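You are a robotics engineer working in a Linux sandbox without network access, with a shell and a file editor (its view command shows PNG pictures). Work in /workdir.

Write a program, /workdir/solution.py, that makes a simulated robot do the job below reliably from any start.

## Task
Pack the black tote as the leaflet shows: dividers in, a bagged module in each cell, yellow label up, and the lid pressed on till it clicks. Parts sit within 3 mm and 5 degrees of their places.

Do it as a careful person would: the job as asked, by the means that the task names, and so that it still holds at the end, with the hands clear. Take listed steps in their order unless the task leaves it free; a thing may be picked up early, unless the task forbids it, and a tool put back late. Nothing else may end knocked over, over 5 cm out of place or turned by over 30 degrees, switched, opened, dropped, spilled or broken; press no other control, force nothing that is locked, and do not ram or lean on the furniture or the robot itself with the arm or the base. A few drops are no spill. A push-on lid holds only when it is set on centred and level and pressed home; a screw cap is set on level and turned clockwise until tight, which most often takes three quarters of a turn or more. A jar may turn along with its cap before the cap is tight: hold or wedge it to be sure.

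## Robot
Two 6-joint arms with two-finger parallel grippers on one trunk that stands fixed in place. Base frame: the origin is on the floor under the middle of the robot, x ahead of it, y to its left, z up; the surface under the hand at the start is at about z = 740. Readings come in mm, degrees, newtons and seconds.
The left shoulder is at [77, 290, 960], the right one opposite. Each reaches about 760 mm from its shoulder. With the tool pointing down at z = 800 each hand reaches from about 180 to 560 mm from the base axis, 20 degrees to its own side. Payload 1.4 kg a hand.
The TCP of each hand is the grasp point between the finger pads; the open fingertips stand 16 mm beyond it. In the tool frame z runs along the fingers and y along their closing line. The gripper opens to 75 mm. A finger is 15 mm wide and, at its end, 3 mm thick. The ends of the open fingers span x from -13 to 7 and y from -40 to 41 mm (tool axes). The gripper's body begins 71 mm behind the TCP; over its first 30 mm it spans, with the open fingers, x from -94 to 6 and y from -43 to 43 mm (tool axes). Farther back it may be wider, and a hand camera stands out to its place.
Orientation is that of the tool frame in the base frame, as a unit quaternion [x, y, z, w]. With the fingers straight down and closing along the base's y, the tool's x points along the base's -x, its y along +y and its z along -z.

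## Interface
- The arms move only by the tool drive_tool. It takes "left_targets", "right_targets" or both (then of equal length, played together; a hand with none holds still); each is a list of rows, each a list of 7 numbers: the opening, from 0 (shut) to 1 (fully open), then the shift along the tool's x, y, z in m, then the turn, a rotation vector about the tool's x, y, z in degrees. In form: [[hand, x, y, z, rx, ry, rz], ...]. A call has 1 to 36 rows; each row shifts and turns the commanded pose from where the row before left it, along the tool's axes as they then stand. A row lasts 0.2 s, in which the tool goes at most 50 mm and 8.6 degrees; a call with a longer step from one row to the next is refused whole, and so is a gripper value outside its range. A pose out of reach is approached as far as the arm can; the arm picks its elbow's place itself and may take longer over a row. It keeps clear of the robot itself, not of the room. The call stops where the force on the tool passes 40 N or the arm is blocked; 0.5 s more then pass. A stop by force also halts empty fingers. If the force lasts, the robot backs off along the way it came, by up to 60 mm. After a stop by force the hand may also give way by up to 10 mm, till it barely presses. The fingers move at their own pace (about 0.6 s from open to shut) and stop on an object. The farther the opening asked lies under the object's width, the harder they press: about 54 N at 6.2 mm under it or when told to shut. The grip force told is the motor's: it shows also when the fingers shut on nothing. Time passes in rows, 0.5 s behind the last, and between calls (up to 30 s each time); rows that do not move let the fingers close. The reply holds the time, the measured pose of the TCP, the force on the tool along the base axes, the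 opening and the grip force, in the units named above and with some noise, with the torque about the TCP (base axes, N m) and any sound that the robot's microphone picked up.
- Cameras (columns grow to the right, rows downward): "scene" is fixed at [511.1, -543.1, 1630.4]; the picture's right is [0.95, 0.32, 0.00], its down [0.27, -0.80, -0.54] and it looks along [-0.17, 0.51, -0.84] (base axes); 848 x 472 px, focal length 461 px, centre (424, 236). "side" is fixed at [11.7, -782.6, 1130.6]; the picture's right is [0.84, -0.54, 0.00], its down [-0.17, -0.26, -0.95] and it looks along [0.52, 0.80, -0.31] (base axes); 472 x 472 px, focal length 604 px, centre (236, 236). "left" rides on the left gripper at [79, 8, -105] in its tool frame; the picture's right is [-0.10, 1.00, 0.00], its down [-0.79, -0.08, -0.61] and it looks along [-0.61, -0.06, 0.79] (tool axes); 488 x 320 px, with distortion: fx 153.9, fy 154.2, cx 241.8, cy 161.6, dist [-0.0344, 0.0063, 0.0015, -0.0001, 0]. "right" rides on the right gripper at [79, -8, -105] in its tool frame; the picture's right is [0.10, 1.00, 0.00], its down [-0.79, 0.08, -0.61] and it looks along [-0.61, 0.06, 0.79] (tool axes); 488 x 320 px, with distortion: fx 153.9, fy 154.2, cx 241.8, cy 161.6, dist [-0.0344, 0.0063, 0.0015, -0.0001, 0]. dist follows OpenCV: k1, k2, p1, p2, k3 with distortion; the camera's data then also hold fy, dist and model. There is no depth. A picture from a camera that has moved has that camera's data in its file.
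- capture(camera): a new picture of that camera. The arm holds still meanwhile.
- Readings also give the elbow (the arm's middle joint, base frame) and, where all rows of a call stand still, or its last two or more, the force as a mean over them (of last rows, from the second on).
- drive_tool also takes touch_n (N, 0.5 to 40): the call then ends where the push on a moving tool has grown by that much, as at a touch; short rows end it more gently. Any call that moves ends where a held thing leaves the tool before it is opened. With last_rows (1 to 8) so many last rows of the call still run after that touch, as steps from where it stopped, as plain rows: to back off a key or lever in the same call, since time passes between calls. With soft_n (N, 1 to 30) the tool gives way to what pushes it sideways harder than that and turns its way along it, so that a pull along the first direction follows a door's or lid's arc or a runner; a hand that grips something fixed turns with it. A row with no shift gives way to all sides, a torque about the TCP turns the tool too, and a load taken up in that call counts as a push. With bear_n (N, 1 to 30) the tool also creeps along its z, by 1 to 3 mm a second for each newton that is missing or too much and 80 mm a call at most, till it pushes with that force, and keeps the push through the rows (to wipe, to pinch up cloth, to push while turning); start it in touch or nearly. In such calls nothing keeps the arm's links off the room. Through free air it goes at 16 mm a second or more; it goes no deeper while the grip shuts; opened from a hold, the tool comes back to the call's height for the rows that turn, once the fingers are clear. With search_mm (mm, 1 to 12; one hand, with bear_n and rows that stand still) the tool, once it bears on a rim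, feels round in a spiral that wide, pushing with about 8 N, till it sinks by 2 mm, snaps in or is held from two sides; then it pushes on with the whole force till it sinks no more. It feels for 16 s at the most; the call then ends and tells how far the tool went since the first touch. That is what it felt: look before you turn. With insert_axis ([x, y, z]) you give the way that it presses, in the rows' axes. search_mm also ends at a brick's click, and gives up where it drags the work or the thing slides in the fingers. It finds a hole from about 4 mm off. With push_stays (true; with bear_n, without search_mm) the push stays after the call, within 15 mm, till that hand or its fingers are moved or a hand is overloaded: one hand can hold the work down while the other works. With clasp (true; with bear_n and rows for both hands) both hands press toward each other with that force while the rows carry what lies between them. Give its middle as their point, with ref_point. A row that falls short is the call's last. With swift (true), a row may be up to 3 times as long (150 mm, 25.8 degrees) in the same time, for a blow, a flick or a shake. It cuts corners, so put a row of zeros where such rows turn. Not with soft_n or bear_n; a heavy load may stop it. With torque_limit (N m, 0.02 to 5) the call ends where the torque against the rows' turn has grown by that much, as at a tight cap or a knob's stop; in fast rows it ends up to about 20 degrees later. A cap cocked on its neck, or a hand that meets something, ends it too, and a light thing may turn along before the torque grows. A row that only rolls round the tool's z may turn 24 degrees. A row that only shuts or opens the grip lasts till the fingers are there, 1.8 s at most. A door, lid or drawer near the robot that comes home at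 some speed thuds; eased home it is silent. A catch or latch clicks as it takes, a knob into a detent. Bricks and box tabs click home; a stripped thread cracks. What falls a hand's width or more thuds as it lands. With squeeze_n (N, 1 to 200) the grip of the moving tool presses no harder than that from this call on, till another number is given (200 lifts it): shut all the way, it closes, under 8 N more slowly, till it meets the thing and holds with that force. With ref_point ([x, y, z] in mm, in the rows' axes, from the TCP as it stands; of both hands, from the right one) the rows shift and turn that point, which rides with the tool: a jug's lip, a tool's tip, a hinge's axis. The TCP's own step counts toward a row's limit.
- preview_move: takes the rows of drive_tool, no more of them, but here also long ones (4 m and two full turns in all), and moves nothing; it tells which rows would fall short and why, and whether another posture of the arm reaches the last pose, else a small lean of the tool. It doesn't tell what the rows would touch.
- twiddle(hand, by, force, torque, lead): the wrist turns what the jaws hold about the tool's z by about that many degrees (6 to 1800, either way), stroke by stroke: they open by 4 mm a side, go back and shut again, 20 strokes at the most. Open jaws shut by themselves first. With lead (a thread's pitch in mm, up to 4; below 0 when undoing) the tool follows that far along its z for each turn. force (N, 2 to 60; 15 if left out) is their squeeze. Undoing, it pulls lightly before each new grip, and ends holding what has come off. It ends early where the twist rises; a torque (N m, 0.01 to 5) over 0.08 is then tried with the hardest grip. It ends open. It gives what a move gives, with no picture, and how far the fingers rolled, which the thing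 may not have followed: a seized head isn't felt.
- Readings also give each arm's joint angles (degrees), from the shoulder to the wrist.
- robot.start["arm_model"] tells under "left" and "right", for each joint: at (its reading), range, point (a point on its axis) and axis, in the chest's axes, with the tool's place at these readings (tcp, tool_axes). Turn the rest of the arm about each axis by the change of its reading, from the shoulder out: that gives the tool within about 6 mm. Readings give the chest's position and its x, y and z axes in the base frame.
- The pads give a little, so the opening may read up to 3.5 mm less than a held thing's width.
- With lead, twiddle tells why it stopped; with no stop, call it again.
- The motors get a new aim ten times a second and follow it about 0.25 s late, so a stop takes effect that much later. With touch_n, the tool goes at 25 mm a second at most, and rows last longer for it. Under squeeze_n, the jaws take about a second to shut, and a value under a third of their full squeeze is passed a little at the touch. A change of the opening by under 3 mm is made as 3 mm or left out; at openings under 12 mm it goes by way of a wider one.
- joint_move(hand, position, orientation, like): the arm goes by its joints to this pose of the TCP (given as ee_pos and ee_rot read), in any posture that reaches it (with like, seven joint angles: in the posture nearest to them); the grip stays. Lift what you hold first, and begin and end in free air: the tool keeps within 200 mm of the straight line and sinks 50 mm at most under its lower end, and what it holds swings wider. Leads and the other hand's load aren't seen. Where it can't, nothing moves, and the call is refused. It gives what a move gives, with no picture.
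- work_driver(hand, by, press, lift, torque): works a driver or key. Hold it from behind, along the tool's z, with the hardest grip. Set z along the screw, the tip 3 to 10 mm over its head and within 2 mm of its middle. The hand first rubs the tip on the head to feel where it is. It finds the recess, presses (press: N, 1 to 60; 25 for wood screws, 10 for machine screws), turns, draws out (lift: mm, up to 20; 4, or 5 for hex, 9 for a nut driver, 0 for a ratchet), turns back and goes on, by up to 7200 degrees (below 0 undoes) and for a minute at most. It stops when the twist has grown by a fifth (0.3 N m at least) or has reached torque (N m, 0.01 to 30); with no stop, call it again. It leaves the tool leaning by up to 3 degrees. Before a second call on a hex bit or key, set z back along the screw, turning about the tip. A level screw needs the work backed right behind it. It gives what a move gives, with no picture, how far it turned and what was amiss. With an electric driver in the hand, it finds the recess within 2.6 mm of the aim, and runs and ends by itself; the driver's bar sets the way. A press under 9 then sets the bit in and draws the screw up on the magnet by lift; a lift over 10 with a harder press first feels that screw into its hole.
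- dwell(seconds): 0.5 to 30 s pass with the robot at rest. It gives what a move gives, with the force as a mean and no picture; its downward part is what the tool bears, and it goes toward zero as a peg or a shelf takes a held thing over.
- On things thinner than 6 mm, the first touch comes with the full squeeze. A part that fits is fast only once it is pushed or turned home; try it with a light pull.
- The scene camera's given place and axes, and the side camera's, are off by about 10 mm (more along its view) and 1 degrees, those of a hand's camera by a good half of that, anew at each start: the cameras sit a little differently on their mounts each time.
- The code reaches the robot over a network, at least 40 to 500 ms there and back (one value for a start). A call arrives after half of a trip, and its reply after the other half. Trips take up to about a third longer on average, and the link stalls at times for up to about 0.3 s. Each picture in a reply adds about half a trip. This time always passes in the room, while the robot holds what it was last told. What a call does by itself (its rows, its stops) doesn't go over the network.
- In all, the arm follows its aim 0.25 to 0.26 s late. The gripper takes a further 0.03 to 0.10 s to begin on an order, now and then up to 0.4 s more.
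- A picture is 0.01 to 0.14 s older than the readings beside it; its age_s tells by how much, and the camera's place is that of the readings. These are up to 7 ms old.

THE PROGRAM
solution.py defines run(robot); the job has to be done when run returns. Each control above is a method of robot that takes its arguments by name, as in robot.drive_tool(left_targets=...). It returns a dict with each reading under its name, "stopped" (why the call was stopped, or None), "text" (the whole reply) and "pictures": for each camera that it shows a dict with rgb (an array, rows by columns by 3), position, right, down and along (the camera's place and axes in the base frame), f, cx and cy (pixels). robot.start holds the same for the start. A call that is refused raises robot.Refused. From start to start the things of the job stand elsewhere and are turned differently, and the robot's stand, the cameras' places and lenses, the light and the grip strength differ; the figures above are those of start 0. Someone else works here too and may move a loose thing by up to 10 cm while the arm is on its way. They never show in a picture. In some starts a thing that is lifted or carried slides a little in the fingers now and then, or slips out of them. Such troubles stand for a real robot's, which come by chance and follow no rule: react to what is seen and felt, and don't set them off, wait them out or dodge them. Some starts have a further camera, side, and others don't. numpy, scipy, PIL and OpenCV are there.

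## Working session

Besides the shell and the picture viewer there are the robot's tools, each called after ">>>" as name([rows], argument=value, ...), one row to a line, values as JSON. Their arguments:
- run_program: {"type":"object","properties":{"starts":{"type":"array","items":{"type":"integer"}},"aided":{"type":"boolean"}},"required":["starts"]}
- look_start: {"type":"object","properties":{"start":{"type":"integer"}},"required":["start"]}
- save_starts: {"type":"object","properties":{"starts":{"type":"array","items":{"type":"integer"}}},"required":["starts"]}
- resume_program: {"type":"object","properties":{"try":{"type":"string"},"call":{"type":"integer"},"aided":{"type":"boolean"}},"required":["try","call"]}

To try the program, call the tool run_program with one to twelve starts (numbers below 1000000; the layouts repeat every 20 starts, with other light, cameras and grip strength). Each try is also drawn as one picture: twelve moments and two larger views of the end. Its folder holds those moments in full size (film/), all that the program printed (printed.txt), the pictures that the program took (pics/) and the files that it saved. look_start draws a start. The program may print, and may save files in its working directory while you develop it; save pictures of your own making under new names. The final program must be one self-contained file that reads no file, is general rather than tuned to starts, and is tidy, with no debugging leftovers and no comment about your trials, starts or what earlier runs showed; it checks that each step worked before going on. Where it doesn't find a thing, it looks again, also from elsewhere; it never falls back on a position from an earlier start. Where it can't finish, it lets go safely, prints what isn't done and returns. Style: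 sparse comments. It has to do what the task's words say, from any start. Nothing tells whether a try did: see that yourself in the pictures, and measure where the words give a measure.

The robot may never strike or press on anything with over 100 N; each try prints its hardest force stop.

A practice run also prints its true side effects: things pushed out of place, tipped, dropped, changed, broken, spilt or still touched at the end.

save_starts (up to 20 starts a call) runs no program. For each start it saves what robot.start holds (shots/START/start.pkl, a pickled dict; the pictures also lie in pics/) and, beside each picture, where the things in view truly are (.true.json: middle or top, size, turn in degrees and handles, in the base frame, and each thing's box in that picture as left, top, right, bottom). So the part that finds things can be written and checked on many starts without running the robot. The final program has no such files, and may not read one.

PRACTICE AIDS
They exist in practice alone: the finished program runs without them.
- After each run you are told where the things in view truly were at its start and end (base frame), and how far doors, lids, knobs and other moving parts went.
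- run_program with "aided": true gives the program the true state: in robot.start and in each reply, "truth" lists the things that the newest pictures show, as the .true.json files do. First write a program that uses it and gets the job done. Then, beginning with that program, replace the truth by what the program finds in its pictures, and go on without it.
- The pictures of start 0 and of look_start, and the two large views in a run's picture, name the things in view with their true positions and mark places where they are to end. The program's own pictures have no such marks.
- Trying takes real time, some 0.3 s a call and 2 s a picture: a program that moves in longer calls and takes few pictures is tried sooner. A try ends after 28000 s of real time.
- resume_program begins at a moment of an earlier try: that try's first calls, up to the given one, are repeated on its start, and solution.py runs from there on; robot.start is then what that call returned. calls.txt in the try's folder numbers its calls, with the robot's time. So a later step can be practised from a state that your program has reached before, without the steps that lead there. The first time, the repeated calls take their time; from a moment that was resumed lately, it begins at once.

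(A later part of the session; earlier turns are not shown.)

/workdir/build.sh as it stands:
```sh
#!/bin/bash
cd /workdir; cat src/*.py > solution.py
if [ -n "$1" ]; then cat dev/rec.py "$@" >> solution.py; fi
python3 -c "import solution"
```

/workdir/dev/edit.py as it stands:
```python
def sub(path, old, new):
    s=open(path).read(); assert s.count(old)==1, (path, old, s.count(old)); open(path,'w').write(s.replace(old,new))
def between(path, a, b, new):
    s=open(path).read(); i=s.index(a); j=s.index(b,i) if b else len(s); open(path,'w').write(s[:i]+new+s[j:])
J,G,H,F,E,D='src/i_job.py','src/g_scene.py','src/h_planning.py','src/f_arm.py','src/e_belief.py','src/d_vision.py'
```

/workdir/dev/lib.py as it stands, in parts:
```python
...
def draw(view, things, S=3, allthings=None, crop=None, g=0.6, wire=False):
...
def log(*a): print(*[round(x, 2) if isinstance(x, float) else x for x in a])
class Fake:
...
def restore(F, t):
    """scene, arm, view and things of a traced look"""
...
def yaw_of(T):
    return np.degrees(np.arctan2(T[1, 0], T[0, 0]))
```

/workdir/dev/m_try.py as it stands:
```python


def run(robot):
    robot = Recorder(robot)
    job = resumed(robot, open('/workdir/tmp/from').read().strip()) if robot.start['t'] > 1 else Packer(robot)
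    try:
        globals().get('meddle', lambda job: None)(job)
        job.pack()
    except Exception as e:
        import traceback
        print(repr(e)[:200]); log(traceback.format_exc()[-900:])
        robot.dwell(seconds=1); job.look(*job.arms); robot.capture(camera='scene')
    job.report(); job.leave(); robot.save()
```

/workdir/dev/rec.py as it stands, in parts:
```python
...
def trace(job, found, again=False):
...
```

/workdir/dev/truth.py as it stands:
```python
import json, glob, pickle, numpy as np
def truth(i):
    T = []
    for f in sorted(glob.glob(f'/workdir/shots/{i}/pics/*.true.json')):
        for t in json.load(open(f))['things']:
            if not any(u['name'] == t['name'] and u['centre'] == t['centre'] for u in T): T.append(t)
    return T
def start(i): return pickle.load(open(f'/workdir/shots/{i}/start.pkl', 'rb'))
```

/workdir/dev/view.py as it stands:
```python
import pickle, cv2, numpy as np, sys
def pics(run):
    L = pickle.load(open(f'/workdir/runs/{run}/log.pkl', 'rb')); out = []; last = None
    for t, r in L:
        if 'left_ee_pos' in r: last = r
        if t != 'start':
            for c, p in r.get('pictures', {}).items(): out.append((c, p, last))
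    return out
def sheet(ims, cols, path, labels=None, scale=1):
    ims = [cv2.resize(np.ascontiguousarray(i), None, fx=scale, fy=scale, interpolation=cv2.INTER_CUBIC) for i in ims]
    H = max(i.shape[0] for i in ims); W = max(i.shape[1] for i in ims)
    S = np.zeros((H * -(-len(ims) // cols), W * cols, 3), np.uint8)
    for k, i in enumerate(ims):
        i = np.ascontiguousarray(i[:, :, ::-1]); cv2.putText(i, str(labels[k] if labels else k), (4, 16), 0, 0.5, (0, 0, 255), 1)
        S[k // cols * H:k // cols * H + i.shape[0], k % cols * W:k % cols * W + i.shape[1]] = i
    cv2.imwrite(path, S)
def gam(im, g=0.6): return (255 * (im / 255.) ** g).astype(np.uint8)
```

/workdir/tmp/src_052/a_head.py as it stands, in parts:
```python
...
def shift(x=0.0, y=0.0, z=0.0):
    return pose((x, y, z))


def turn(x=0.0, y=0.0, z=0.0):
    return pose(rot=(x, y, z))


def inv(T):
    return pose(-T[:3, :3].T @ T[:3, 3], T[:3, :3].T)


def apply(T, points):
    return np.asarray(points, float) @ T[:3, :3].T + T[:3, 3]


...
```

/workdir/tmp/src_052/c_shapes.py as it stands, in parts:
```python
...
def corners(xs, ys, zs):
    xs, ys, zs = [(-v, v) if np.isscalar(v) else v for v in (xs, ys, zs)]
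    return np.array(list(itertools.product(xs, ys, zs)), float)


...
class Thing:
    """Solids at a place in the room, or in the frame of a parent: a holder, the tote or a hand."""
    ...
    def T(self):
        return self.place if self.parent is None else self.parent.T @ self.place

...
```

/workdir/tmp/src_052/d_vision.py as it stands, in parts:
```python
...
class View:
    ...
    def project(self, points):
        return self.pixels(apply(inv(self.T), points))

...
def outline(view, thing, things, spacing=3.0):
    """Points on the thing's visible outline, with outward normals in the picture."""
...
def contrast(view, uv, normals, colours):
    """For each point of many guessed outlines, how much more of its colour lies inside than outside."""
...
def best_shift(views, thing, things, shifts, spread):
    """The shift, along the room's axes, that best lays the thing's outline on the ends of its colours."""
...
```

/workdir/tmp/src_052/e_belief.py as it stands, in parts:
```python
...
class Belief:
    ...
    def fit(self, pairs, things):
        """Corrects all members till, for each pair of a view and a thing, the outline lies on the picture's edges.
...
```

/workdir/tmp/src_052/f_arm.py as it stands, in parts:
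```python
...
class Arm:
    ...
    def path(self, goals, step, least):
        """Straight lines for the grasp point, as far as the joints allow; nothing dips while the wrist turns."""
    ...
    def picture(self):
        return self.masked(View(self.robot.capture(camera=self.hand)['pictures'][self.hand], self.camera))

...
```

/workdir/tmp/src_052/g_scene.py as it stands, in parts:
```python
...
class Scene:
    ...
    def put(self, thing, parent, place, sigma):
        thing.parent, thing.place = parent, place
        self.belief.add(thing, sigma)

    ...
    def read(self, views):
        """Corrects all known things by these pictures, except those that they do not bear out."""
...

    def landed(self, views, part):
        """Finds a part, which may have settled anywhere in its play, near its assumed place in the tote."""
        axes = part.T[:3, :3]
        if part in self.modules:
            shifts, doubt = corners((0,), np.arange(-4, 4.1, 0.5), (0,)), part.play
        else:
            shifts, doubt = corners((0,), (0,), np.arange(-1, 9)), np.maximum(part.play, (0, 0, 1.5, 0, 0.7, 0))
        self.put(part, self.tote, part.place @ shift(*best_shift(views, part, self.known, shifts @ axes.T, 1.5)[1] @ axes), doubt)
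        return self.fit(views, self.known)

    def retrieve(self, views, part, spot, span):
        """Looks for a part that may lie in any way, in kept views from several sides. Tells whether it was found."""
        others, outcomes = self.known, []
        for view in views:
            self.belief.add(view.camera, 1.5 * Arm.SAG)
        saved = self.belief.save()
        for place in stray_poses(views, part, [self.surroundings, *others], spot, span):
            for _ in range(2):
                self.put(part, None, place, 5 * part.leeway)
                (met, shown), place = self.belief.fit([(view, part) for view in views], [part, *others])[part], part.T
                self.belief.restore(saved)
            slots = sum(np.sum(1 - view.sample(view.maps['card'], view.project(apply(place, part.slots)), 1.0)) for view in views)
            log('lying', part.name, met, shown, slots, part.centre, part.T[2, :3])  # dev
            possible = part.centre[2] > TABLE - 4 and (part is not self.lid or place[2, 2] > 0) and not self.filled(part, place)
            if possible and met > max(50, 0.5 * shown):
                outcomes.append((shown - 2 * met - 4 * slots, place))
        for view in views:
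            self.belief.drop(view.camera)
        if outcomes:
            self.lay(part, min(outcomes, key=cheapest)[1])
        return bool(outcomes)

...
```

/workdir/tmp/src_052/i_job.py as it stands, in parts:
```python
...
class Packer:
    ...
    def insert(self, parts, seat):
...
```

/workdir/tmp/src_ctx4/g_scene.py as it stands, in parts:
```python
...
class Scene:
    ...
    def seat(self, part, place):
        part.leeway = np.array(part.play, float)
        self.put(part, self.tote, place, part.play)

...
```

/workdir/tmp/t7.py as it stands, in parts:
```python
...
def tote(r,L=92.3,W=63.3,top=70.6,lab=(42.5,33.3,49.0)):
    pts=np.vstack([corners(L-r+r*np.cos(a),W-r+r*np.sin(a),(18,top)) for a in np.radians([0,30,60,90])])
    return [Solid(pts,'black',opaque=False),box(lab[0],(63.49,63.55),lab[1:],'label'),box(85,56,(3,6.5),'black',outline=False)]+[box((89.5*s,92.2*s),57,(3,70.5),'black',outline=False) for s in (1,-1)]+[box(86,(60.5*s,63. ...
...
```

View /workdir/tmp/c.png

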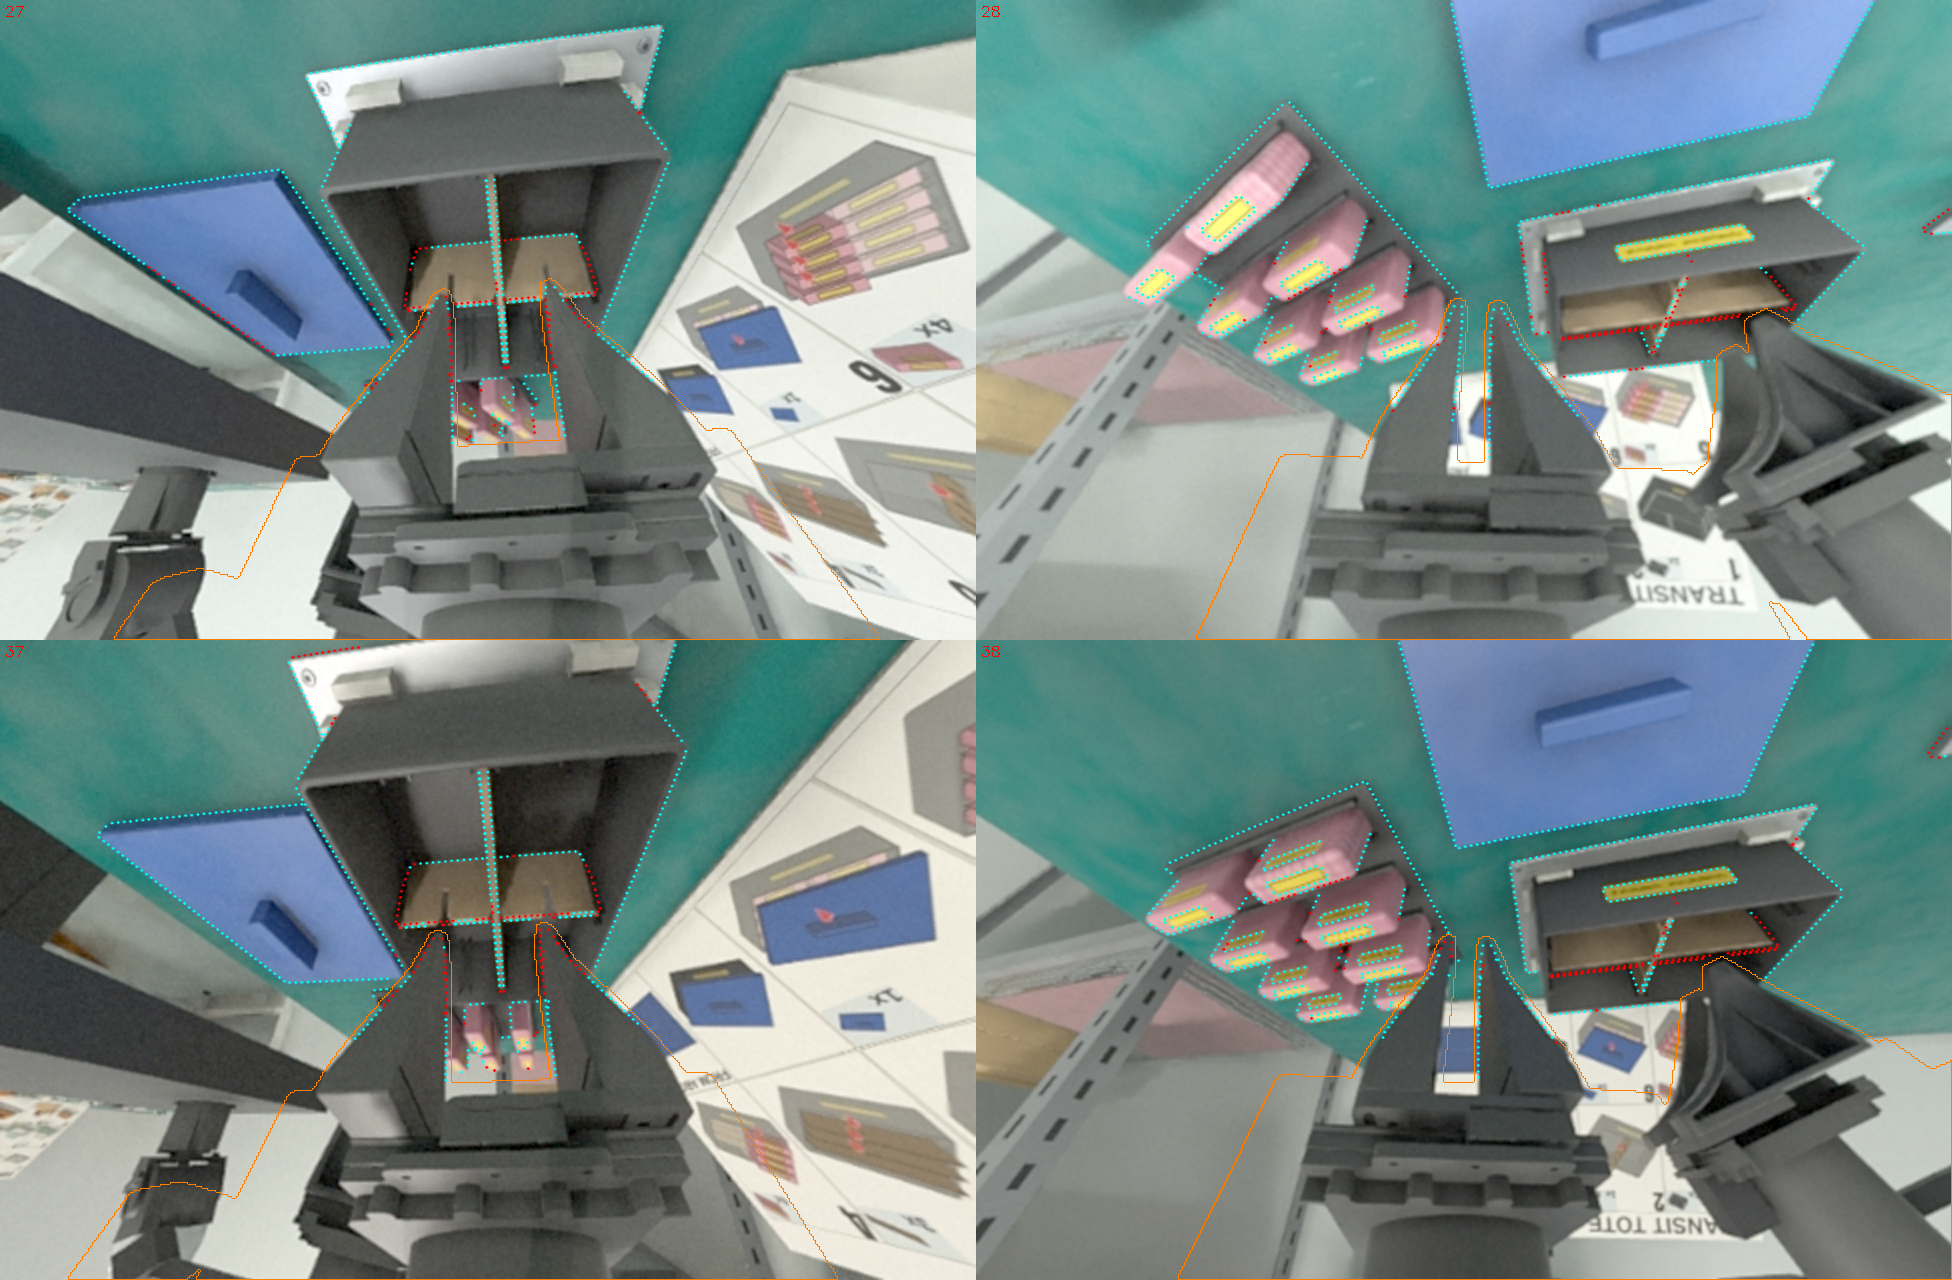

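```bash
cd /workdir && cat > dev/t_landed.py <<'E'
import os; os.environ['OMP_NUM_THREADS'] = os.environ['OPENBLAS_NUM_THREADS'] = '1'
import sys,re; sys.path.insert(0,'/workdir/dev')
from lib import *
rows=[]
for key in sys.argv[1:]:
    run=key.rstrip('/').split('/')[-1]; F=Fake(run); TR=pickle.load(open(f'/workdir/runs/{run}/trace.pkl','rb'))
    for m in re.finditer(r'^p(\d+) PLACED (\w+) divider \S+ \[(.*)\]',open(key+'/log.txt').read(),re.M):
        i=int(m[1]); was=float(m[3].split()[2])
        held=[x[0] for x in TR[i-2]['things'] if x[2]]
        if not held or TR[i]['call']!=TR[i-1]['call']+1: continue
        sc,arm,v=restore(F,TR[i-1]); F.now=F.L[TR[i]['call']][1]; w=arm.other.picture(); part=sc.all[held[0]]
        P=inv(sc.tote.T)@part.T; seat=shift(0,31*round(P[1,3]/31),7)@turn(z=90*round(yaw_of(P)/90))
        out=[]
        for lift in 0,-5:
          part.place=sc.tote.T@seat@shift(z=lift); axes=part.T[:3,:3]
          for views,ys in ([v,w],(0,)),([v,w],np.arange(-1,1.1,.25)),([w],(0,)):
            out.append((best_shift(views,part,sc.known,corners((0,),ys,np.arange(-1,9))@axes.T,1.5)[1]@axes)[2]+lift)
        rows.append([was]+out)
        if np.abs(rows[-1]).max()>2: print(run,i,m[2],np.round(rows[-1],1))
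R=np.array(rows); print(len(R),R.mean(0),R.std(0),np.abs(R).max(0))
E
python3 dev/t_landed.py runs/03[2-6]_start* runs/051_* runs/060_*
```

```text
032_start69 13 short [0.7 1.  1.  0.  3.  2.  1. ]
032_start97 43 long [1.1 1.  1.  1.  3.  3.  3. ]
033_start43 43 long [ 0.8 -1.   5.   5.  -0.  -1.  -0. ]
033_start43 59 long [ 1.2  5.  -0.   0.  -0.  -0.  -0. ]
033_start44 38 long [ 5.9  6.   6.   6.  -0.  -0.  -0. ]
033_start44 58 long [ 1.3  5.   5.   5.   3.  -0.  -1. ]
034_start55 29 long [ 1.1  5.   5.   5.   3.  -0.  -1. ]
034_start61 35 long [ 1.9  7.   6.   7.  -0.  -0.  -0. ]
034_start61 47 long [2.4 6.  6.  6.  1.  1.  1. ]
036_start53 36 long [1.2 2.  3.  2.  2.  3.  2. ]
036_start56 36 long [1.4 3.  3.  3.  2.  3.  2. ]
036_start61 28 long [ 7.  7.  7.  7.  1.  1. -0.]
036_start61 43 long [2.2 3.  3.  2.  3.  2.  2. ]
051_start401 24 long [0.7 0.  0.  0.  3.  3.  3. ]
051_start403 23 long [1.2 0.  0.  0.  3.  3.  3. ]
051_start404 26 long [ 0.6  0.  -0.   0.   3.   3.   3. ]
060_start437 31 long [ 0.5  0.  -1.   0.   3.   3.   3. ]
75 [0.89 0.92 0.99 0.75 0.88 0.79 0.49] [1.07 1.79 1.72 1.83 1.05 0.98 1.02] [7. 7. 7. 7. 3. 3. 3.]
```

```bash
cd /workdir && cat > tmp/t.py <<'E'
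import sys,re; sys.path.insert(0,'/workdir/dev')
from lib import *
ims=[]
for run,i in ('036_start61',28),('034_start61',35),('033_start44',58):
    F=Fake(run); TR=pickle.load(open(f'/workdir/runs/{run}/trace.pkl','rb'))
    held=[x[0] for x in TR[i-2]['things'] if x[2]]
    sc,arm,v=restore(F,TR[i-1]); F.now=F.L[TR[i]['call']][1]; w=arm.other.picture(); part=sc.all[held[0]]
    P=inv(sc.tote.T)@part.T; seat=shift(0,31*round(P[1,3]/31),7)@turn(z=90*round(yaw_of(P)/90)); part.place=sc.tote.T@seat
    print(run,seat[:3,3])
    for view in v,w:
        points,normals,colours=outline(view,part,sc.known,4.0); points=apply(part.T,points)
        normals=normals*np.maximum(1.5,1.5*view.focal[0]/np.linalg.norm(points-view.T[:3,3],axis=1))[:,None]
        S=contrast(view,view.project(points+corners((0,),(0,),np.arange(-2,9))[:,None]),normals,colours)
        for c in set(colours): print(' ',c,(colours==c).sum(),S[:,colours==c].sum(1).round(1))
    uv=w.project(part.T[:3,3][None])[0].astype(int); crop=[uv[0]-70,max(0,uv[1]-30),uv[0]+70,max(0,uv[1]-30)+80]
    ims+= [draw(w,[part],6,sc.known,crop),cv2.resize((np.dstack([w.maps['card top']]*2+[w.maps['card']])*255).astype(np.uint8)[crop[1]:crop[3],crop[0]:crop[2]],None,fx=6,fy=6)]
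sheet(ims,2,'tmp/a.png')
E
python3 tmp/t.py
```

```text
036_start61 [0. 0. 7.]
  card top 44 [24.4 24.3 24.4 24.6 24.7 24.7 24.4 24.1 24.  24.1 24.1]
  card 30 [4.9 4.6 4.6 4.5 4.7 4.7 4.7 4.8 4.7 4.3 4.1]
  card top 53 [ 4.   6.6  8.1  7.1  3.3 -1.7 -5.5 -7.  -5.7 -3.3 -1.2]
  card 28 [ 4.7  5.1  5.5  6.2  8.  11.  15.2 19.2 20.7 19.  15. ]
034_start61 [0. 0. 7.]
  card top 44 [22.1 21.9 21.7 21.6 21.4 21.1 20.7 20.3 20.1 19.9 19.8]
  card 15 [6.7 6.7 6.6 6.4 6.2 6.3 6.4 6.5 6.3 6.1 6.1]
  card top 55 [ 4.   6.6  8.2  6.9  2.8 -2.3 -6.1 -7.  -5.3 -2.7 -0.9]
  card 29 [ 5.   5.1  5.3  6.1  8.2 11.9 16.6 20.8 22.  19.8 15.1]
033_start44 [  0. -31.   7.]
  card top 46 [22.  22.4 22.7 22.7 22.8 22.8 22.9 23.  23.1 23.2 23.2]
  card 14 [2.  2.1 2.2 2.1 2.2 2.8 2.8 2.6 2.9 3.  2.8]
  card top 51 [ 7.9  9.3  7.4  3.1 -1.7 -4.8 -5.4 -4.  -2.1 -0.8 -0.1]
  card 27 [ 2.6  3.2  4.7  8.5 13.6 18.3 20.5 19.5 15.7 10.   5.2]
```

View /workdir/tmp/a.png

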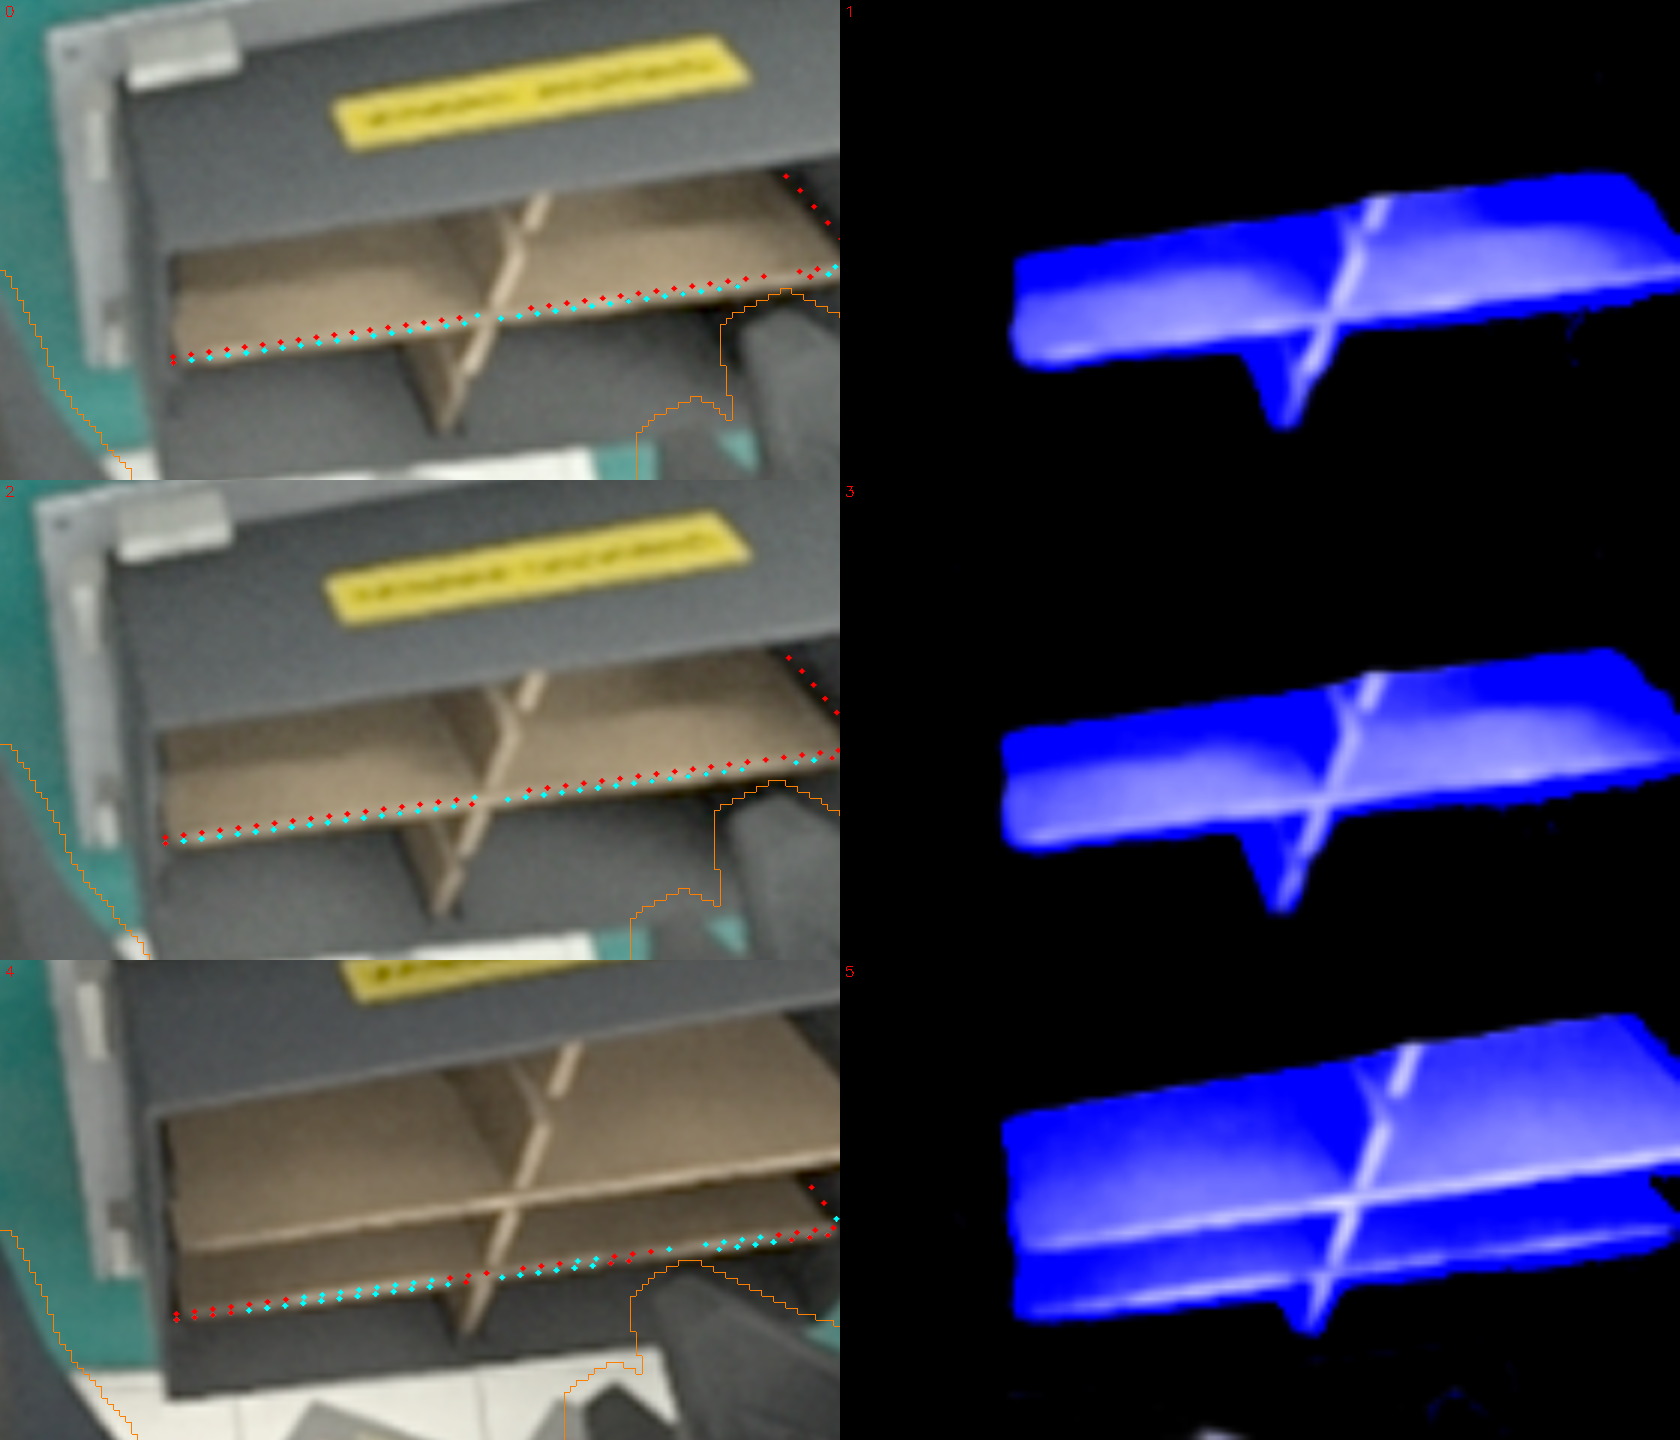

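```bash
cd /workdir && cat src/c_shapes.py | sed -n 1,74p; cat > dev/t_landed.py <<'E'
import os; os.environ['OMP_NUM_THREADS'] = os.environ['OPENBLAS_NUM_THREADS'] = '1'
import sys,re; sys.path.insert(0,'/workdir/dev')
from lib import *
rows=[]
for key in sys.argv[1:]:
    run=key.rstrip('/').split('/')[-1]; F=Fake(run); TR=pickle.load(open(f'/workdir/runs/{run}/trace.pkl','rb'))
    for m in re.finditer(r'^p(\d+) PLACED (\w+) divider \S+ \[(.*)\]',open(key+'/log.txt').read(),re.M):
        i=int(m[1]); was=float(m[3].split()[2])
        held=[x[0] for x in TR[i-2]['things'] if x[2]]
        if not held or TR[i]['call']!=TR[i-1]['call']+1: continue
        sc,arm,v=restore(F,TR[i-1]); F.now=F.L[TR[i]['call']][1]; w=arm.other.picture(); part=sc.all[held[0]]
        P=inv(sc.tote.T)@part.T; seat=shift(0,31*round(P[1,3]/31),7)@turn(z=90*round(yaw_of(P)/90))
        out=[]; top=Thing('',part.solids[1:],part)
        for lift in 0,-5:
            part.place=sc.tote.T@seat@shift(z=lift); axes=part.T[:3,:3]
            out.append((best_shift([v,w],top,sc.known,corners((0,),(0,),np.arange(-1,9))@axes.T,1.5)[1]@axes)[2]+lift)
        rows.append([was]+out)
        if np.abs(rows[-1]).max()>2: print(run,i,m[2],np.round(rows[-1],1))
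R=np.array(rows); print(len(R),R.mean(0),R.std(0),np.abs(R).max(0))
E
python3 dev/t_landed.py runs/03[2-6]_start* runs/051_* runs/060_*
```

```text
# ---------------------------------------------------------------- shapes

class Solid:
    """A convex body of one colour. Its outline is fitted to pictures unless it is only in the way."""

    def __init__(self, points, colour, outline=True, opaque=True):
        hull = ConvexHull(points)
        self.colour, self.outline, self.opaque = colour, outline, opaque
        self.points = hull.points[hull.vertices]
        self.middle = self.points.mean(0)
        self.radius = np.linalg.norm(self.points - self.middle, axis=1).max()
        self.planes, face = np.unique(hull.equations.round(5) + 0.0, axis=0, return_inverse=True)
        face = face.ravel()
        edges = [(*np.delete(corners, k), face[i], face[j])
                 for i, corners in enumerate(hull.simplices)
                 for k, j in enumerate(hull.neighbors[i]) if face[i] < face[j]]
        edges = np.array(edges)
        self.ends, self.faces = hull.points[edges[:, :2]], edges[:, 2:]

    def silhouette(self, eye):
        front = self.planes[:, :3] @ eye + self.planes[:, 3] > 0
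        return self.ends[front[self.faces[:, 0]] != front[self.faces[:, 1]]]

    def facing(self, eye):
        """Whether a flat solid on a body's face is seen from outside, and not edge on."""
        axis = np.ptp(self.points, axis=0).argmin()
        return unit(eye - self.middle)[axis] * np.sign(self.middle[axis]) > 0.25

    def cone(self, eye):
        """A ray can meet it only if it gets this far toward its middle."""
        clear = np.sum((self.middle - eye) ** 2) - self.radius ** 2
        return np.sqrt(clear) if clear > 0 else -np.inf

    def depth(self, eye, rays):
        """How far along each ray it is entered; infinite where it is missed."""
        gap = self.planes[:, :3] @ eye + self.planes[:, 3]
        rate = rays @ self.planes[:, :3].T
        t = -gap / np.where(np.abs(rate) < 1e-9, 1e-9, rate)
        near = np.where(rate < 0, t, -np.inf).max(1)
        far = np.where(rate >= 0, t, np.inf).min(1)
        return np.where((near < far) & (far > 0), np.maximum(near, 0), np.inf)

    def distance(self, points):
        return (points @ self.planes[:, :3].T + self.planes[:, 3]).max(-1)


def corners(xs, ys, zs):
    xs, ys, zs = [(-v, v) if np.isscalar(v) else v for v in (xs, ys, zs)]
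    return np.array(list(itertools.product(xs, ys, zs)), float)


def box(xs, ys, zs, colour, **options):
    return Solid(corners(xs, ys, zs), colour, **options)


def rounded_box(x, y, zs, radius, colour, **options):
    angles = np.radians([0, 30, 60, 90])
    return Solid(np.vstack([corners(x - radius * (1 - np.cos(a)), y - radius * (1 - np.sin(a)), zs) for a in angles]), colour, **options)


class Thing:
    """Solids at a place in the room, or in the frame of a parent: a holder, the tote or a hand."""

    def __init__(self, name='', solids=(), parent=None, place=np.eye(4), leeway=(1, 1, 0, 0, 0, 0.6)):
        self.name, self.solids, self.parent, self.place = name, solids, parent, place
        self.leeway = np.array(leeway, float)

    @property
    def T(self):
        return self.place if self.parent is None else self.parent.T @ self.place

    def nudge(self, step):
        self.place = self.place @ pose(step[:3], step[3:])
032_start77 13 short [-0.4 -1.  -2. ]
033_start44 38 long [ 5.9 -1.  -1. ]
034_start61 47 long [ 2.4  0.  -0. ]
036_start61 28 long [ 7.  0. -0.]
036_start61 43 long [ 2.2  0.  -0. ]
75 [ 0.89 -0.29 -0.31] [1.07 0.51 0.52] [7. 1. 2.]
```

```bash
cd /workdir && cat > dev/t_landed2.py <<'E'
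import os; os.environ['OMP_NUM_THREADS'] = os.environ['OPENBLAS_NUM_THREADS'] = '1'
import sys,re; sys.path.insert(0,'/workdir/dev')
from lib import *
rows=[]
for key in sys.argv[1:]:
    run=key.rstrip('/').split('/')[-1]; F=Fake(run); TR=pickle.load(open(f'/workdir/runs/{run}/trace.pkl','rb'))
    for m in re.finditer(r'^p(\d+) PLACED (module) \S+ \[(.*)\]',open(key+'/log.txt').read(),re.M):
        i=int(m[1])
        held=[x[0] for x in TR[i-2]['things'] if x[2]]
        if not held or TR[i]['call']!=TR[i-1]['call']+1: continue
        sc,arm,v=restore(F,TR[i-1]); F.now=F.L[TR[i]['call']][1]; w=arm.other.picture(); part=sc.all[held[0]]
        tr=F.L[TR[i]['call']][1].get('truth',[])+F.L[TR[i-1]['call']][1].get('truth',[])
        M=[x for x in tr if 'module' in x['name']]; t=[x for x in tr if 'black tote' in x['name']]
        if not M or not t: continue
        x=min(M,key=lambda x:np.linalg.norm((x['centre']-part.T[:3,3])[:2])); d=(np.array(x['centre'])-t[0]['centre'])[0]
        P=inv(sc.tote.T)@part.T; lat=(np.floor(P[1,3]/31)+.5)*31; seat=shift(44.5*np.sign(P[0,3]),lat,7)@turn(z=90*round(yaw_of(P)/90))
        s=-np.sign(sc.tote.T[1,0]); true=d-s*lat
        if abs(true)>6: continue
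        out=[s*(P[1,3]-lat)-true]; part.place=sc.tote.T@seat; axes=part.T[:3,:3]
        for shape in part,Thing('',part.solids[1:],part),Thing('',part.solids[1:2],part):
            out.append(best_shift([v,w],shape,sc.known,corners((0,),np.arange(-4,4.1,.5),(0,))@axes.T,1.5)[1][0]-true)
        rows.append(out)
        if np.abs(rows[-1]).max()>2: print(run,i,s*lat,true,np.round(rows[-1],1))
R=np.array(rows); print(len(R),R.mean(0),R.std(0),np.abs(R).max(0))
E
python3 dev/t_landed2.py runs/03[2-6]_start* runs/051_* runs/060_*
```

```text
032_start66 59 46.5 -0.5 [2.3 3.  1.5 1.5]
032_start66 111 46.5 -1.5 [0.4 2.5 1.  1. ]
032_start69 97 -15.5 -0.5 [1.4 3.  1.  1. ]
032_start69 113 -46.5 -1.5 [1.3 3.  1.  1. ]
032_start69 127 46.5 -0.5 [ 1.7  4.5  0.5 -0.5]
032_start74 118 46.5 -0.5 [0.4 2.5 0.5 0.5]
032_start74 160 -46.5 -0.5 [-0.6 -3.5  0.   0. ]
032_start77 61 46.5 1.5 [ 0.2  2.5  1.5 -0. ]
032_start88 113 46.5 -1.5 [0.6 2.5 1.  1. ]
032_start97 81 46.5 2.5 [ 2.9  1.5  0.5 -0.5]
033_start43 82 -15.5 -1.5 [0.8 3.5 1.  1. ]
034_start61 82 15.5 -0.5 [1.9 2.5 1.  1. ]
036_start61 84 15.5 0.5 [-1.1 -2.5 -0.5 -0.5]
051_start403 111 46.5 -0.5 [1.  3.  1.5 1. ]
051_start404 58 46.5 -0.5 [0.6 2.5 1.  1. ]
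060_start437 77 46.5 1.5 [ 2.3  2.5 -0.  -1. ]
060_start437 143 46.5 -0.5 [3.6 4.5 2.  1. ]
116 [0.31 0.58 0.27 0.16] [0.75 1.6  0.52 0.53] [3.62 4.5  2.   1.5 ]
```

```bash
cd /workdir && PYTHONPATH=dev python3 - <<'E'
from edit import *
between(G,"    def landed(self, views, part):","    def retrieve(",'''    def landed(self, views, part):
        """Finds a part, which may have settled anywhere in its play, near its assumed place in the tote."""
        axes, marks = part.T[:3, :3], Thing('', part.solids[1:], part)  # labels and cut edges blur least into the dark
        if part in self.modules:
            shifts, doubt = corners((0,), np.arange(-4, 4.1, 0.5), (0,)), part.play
        else:
            shifts, doubt = corners((0,), (0,), np.arange(9)), np.maximum(part.play, (0, 0, 1.5, 0, 0.7, 0))
        self.put(part, self.tote, part.place @ shift(*best_shift(views, marks, self.known, shifts @ axes.T, 1.5)[1] @ axes), doubt)
        return self.fit(views, self.known)

''')
E
./build.sh dev/m_try.py
```

```text
(no output)
```

>>> run_program(starts=[457,449], aided=true)

```text
start 457: the program ran to its end; ended at 1914 s after 1024 calls; force stops 0; side effects: none; picture: runs/061_start457/film.png
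truly, at the start (base frame, mm): short divider middle [488.0, 210.0, 772.0], turned -82.0 degrees; long divider middle [527.0, 216.0, 772.0], turned -82.0 degrees; long divider middle [562.0, 221.0, 772.0], turned -82.0 degrees; long divider middle [598.0, 227.0, 772.0], turned -82.0 degrees; bagged module middle [482.0, -366.0, 774.0], turned -79.0 degrees; bagged module middle [535.0, -356.0, 774.0], turned -79.0 degrees; bagged module middle [588.0, -346.0, 774.0], turned -79.0 degrees; bagged module middle [641.0, -336.0, 774.0], turned -79.0 degrees; bagged module middle [501.0, -468.0, 774.0], turned -79.0 degrees; bagged module middle [554.0, -458.0, 774.0], turned -79.0 degrees; bagged module middle [608.0, -448.0, 774.0], turned -79.0 degrees; bagged module middle [661.0, -438.0, 774.0], turned -79.0 degrees; blue lid middle [396.0, -69.0, 758.0], turned -83.0 degrees; scrap tray middle [495.0, 600.0, 754.0], turned -93.0 degrees; divider holder middle [543.0, 219.0, 751.0], turned -82.0 degrees; bag holder middle [571.0, -402.0, 747.0], turned -79.0 degrees
truly, at the end (base frame, mm): short divider middle [580.0, -69.0, 773.0], turned 0.0 degrees; long divider middle [580.0, -70.0, 773.0], turned -90.0 degrees; long divider middle [610.0, -70.0, 773.0], turned -90.0 degrees; long divider middle [548.0, -68.0, 773.0], turned -90.0 degrees; bagged module middle [565.0, -25.0, 776.0], turned -91.0 degrees; bagged module middle [595.0, -25.0, 776.0], turned 91.0 degrees; bagged module middle [627.0, -25.0, 776.0], turned 90.0 degrees; bagged module middle [641.0, -336.0, 774.0], turned -79.0 degrees; bagged module middle [501.0, -468.0, 774.0], turned -79.0 degrees; bagged module middle [385.0, 324.0, 769.0], turned 90.0 degrees; bagged module middle [533.0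, -25.0, 776.0], turned 89.0 degrees; bagged module middle [661.0, -438.0, 774.0], turned -79.0 degrees; blue lid middle [396.0, -69.0, 758.0], turned -83.0 degrees; scrap tray middle [495.0, 600.0, 754.0], turned -93.0 degrees; bag holder middle [571.0, -402.0, 747.0], turned -79.0 degrees; divider holder middle [543.0, 219.0, 751.0], turned -81.0 degrees
the module and the tote are not seen together; trying again
the module and the tote are not seen together; trying again
the module and the tote are not seen together; trying again
the module does not go in; trying again
the module does not go in; trying again
the module does not go in; trying again
the module does not go in; trying again
the module and the tote are not seen together; trying again
the module and the tote are not seen together; trying again
the module and the tote are not seen together; trying again
the module and the tote are not seen together; trying again
Trouble(Setback('the module and the tote are not seen together'))
Not in place: 4 x module, 1 x lid

start 449: the program ran to its end; ended at 1126 s after 752 calls; force stops 0; side effects: none; picture: runs/061_start449/film.png
truly, at the start (base frame, mm): short divider middle [357.0, 298.0, 772.0], turned -109.0 degrees; long divider middle [394.0, 285.0, 772.0], turned -109.0 degrees; long divider middle [428.0, 273.0, 772.0], turned -109.0 degrees; long divider middle [462.0, 262.0, 772.0], turned -109.0 degrees; bagged module middle [444.0, -199.0, 774.0], turned -119.0 degrees; bagged module middle [491.0, -226.0, 774.0], turned -119.0 degrees; bagged module middle [538.0, -252.0, 774.0], turned -119.0 degrees; bagged module middle [586.0, -278.0, 774.0], turned -119.0 degrees; bagged module middle [393.0, -290.0, 774.0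], turned -119.0 degrees; bagged module middle [440.0, -316.0, 774.0], turned -119.0 degrees; bagged module middle [487.0, -343.0, 774.0], turned -119.0 degrees; bagged module middle [535.0, -369.0, 774.0], turned -119.0 degrees; blue lid middle [356.0, 31.0, 758.0], turned -89.0 degrees; divider holder middle [410.0, 280.0, 751.0], turned -109.0 degrees; black tote middle [530.0, 30.0, 777.0], turned -90.0 degrees; bag holder middle [489.0, -284.0, 747.0], turned -119.0 degrees
truly, at the end (base frame, mm): short divider middle [530.0, 31.0, 773.0], turned 180.0 degrees; long divider middle [500.0, 31.0, 773.0], turned -90.0 degrees; long divider middle [530.0, 30.0, 773.0], turned -90.0 degrees; long divider middle [561.0, 30.0, 773.0], turned 90.0 degrees; bagged module middle [576.0, 75.0, 776.0], turned -90.0 degrees; bagged module middle [513.0, 76.0, 776.0], turned -90.0 degrees; bagged module middle [483.0, 75.0, 776.0], turned -90.0 degrees; bagged module middle [544.0, -13.0, 776.0], turned -89.0 degrees; bagged module middle [547.0, 73.0, 776.0], turned -90.0 degrees; bagged module middle [576.0, -15.0, 776.0], turned -90.0 degrees; bagged module middle [515.0, -14.0, 776.0], turned -90.0 degrees; bagged module middle [483.0, -14.0, 776.0], turned 90.0 degrees; blue lid middle [530.0, 30.0, 821.0], turned -90.0 degrees; divider holder middle [410.0, 280.0, 751.0], turned -109.0 degrees; bag holder middle [489.0, -284.0, 747.0], turned -119.0 degrees; scrap tray middle [445.0, 700.0, 754.0], turned -93.0 degrees
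The tote is packed and its lid has clicked.
```

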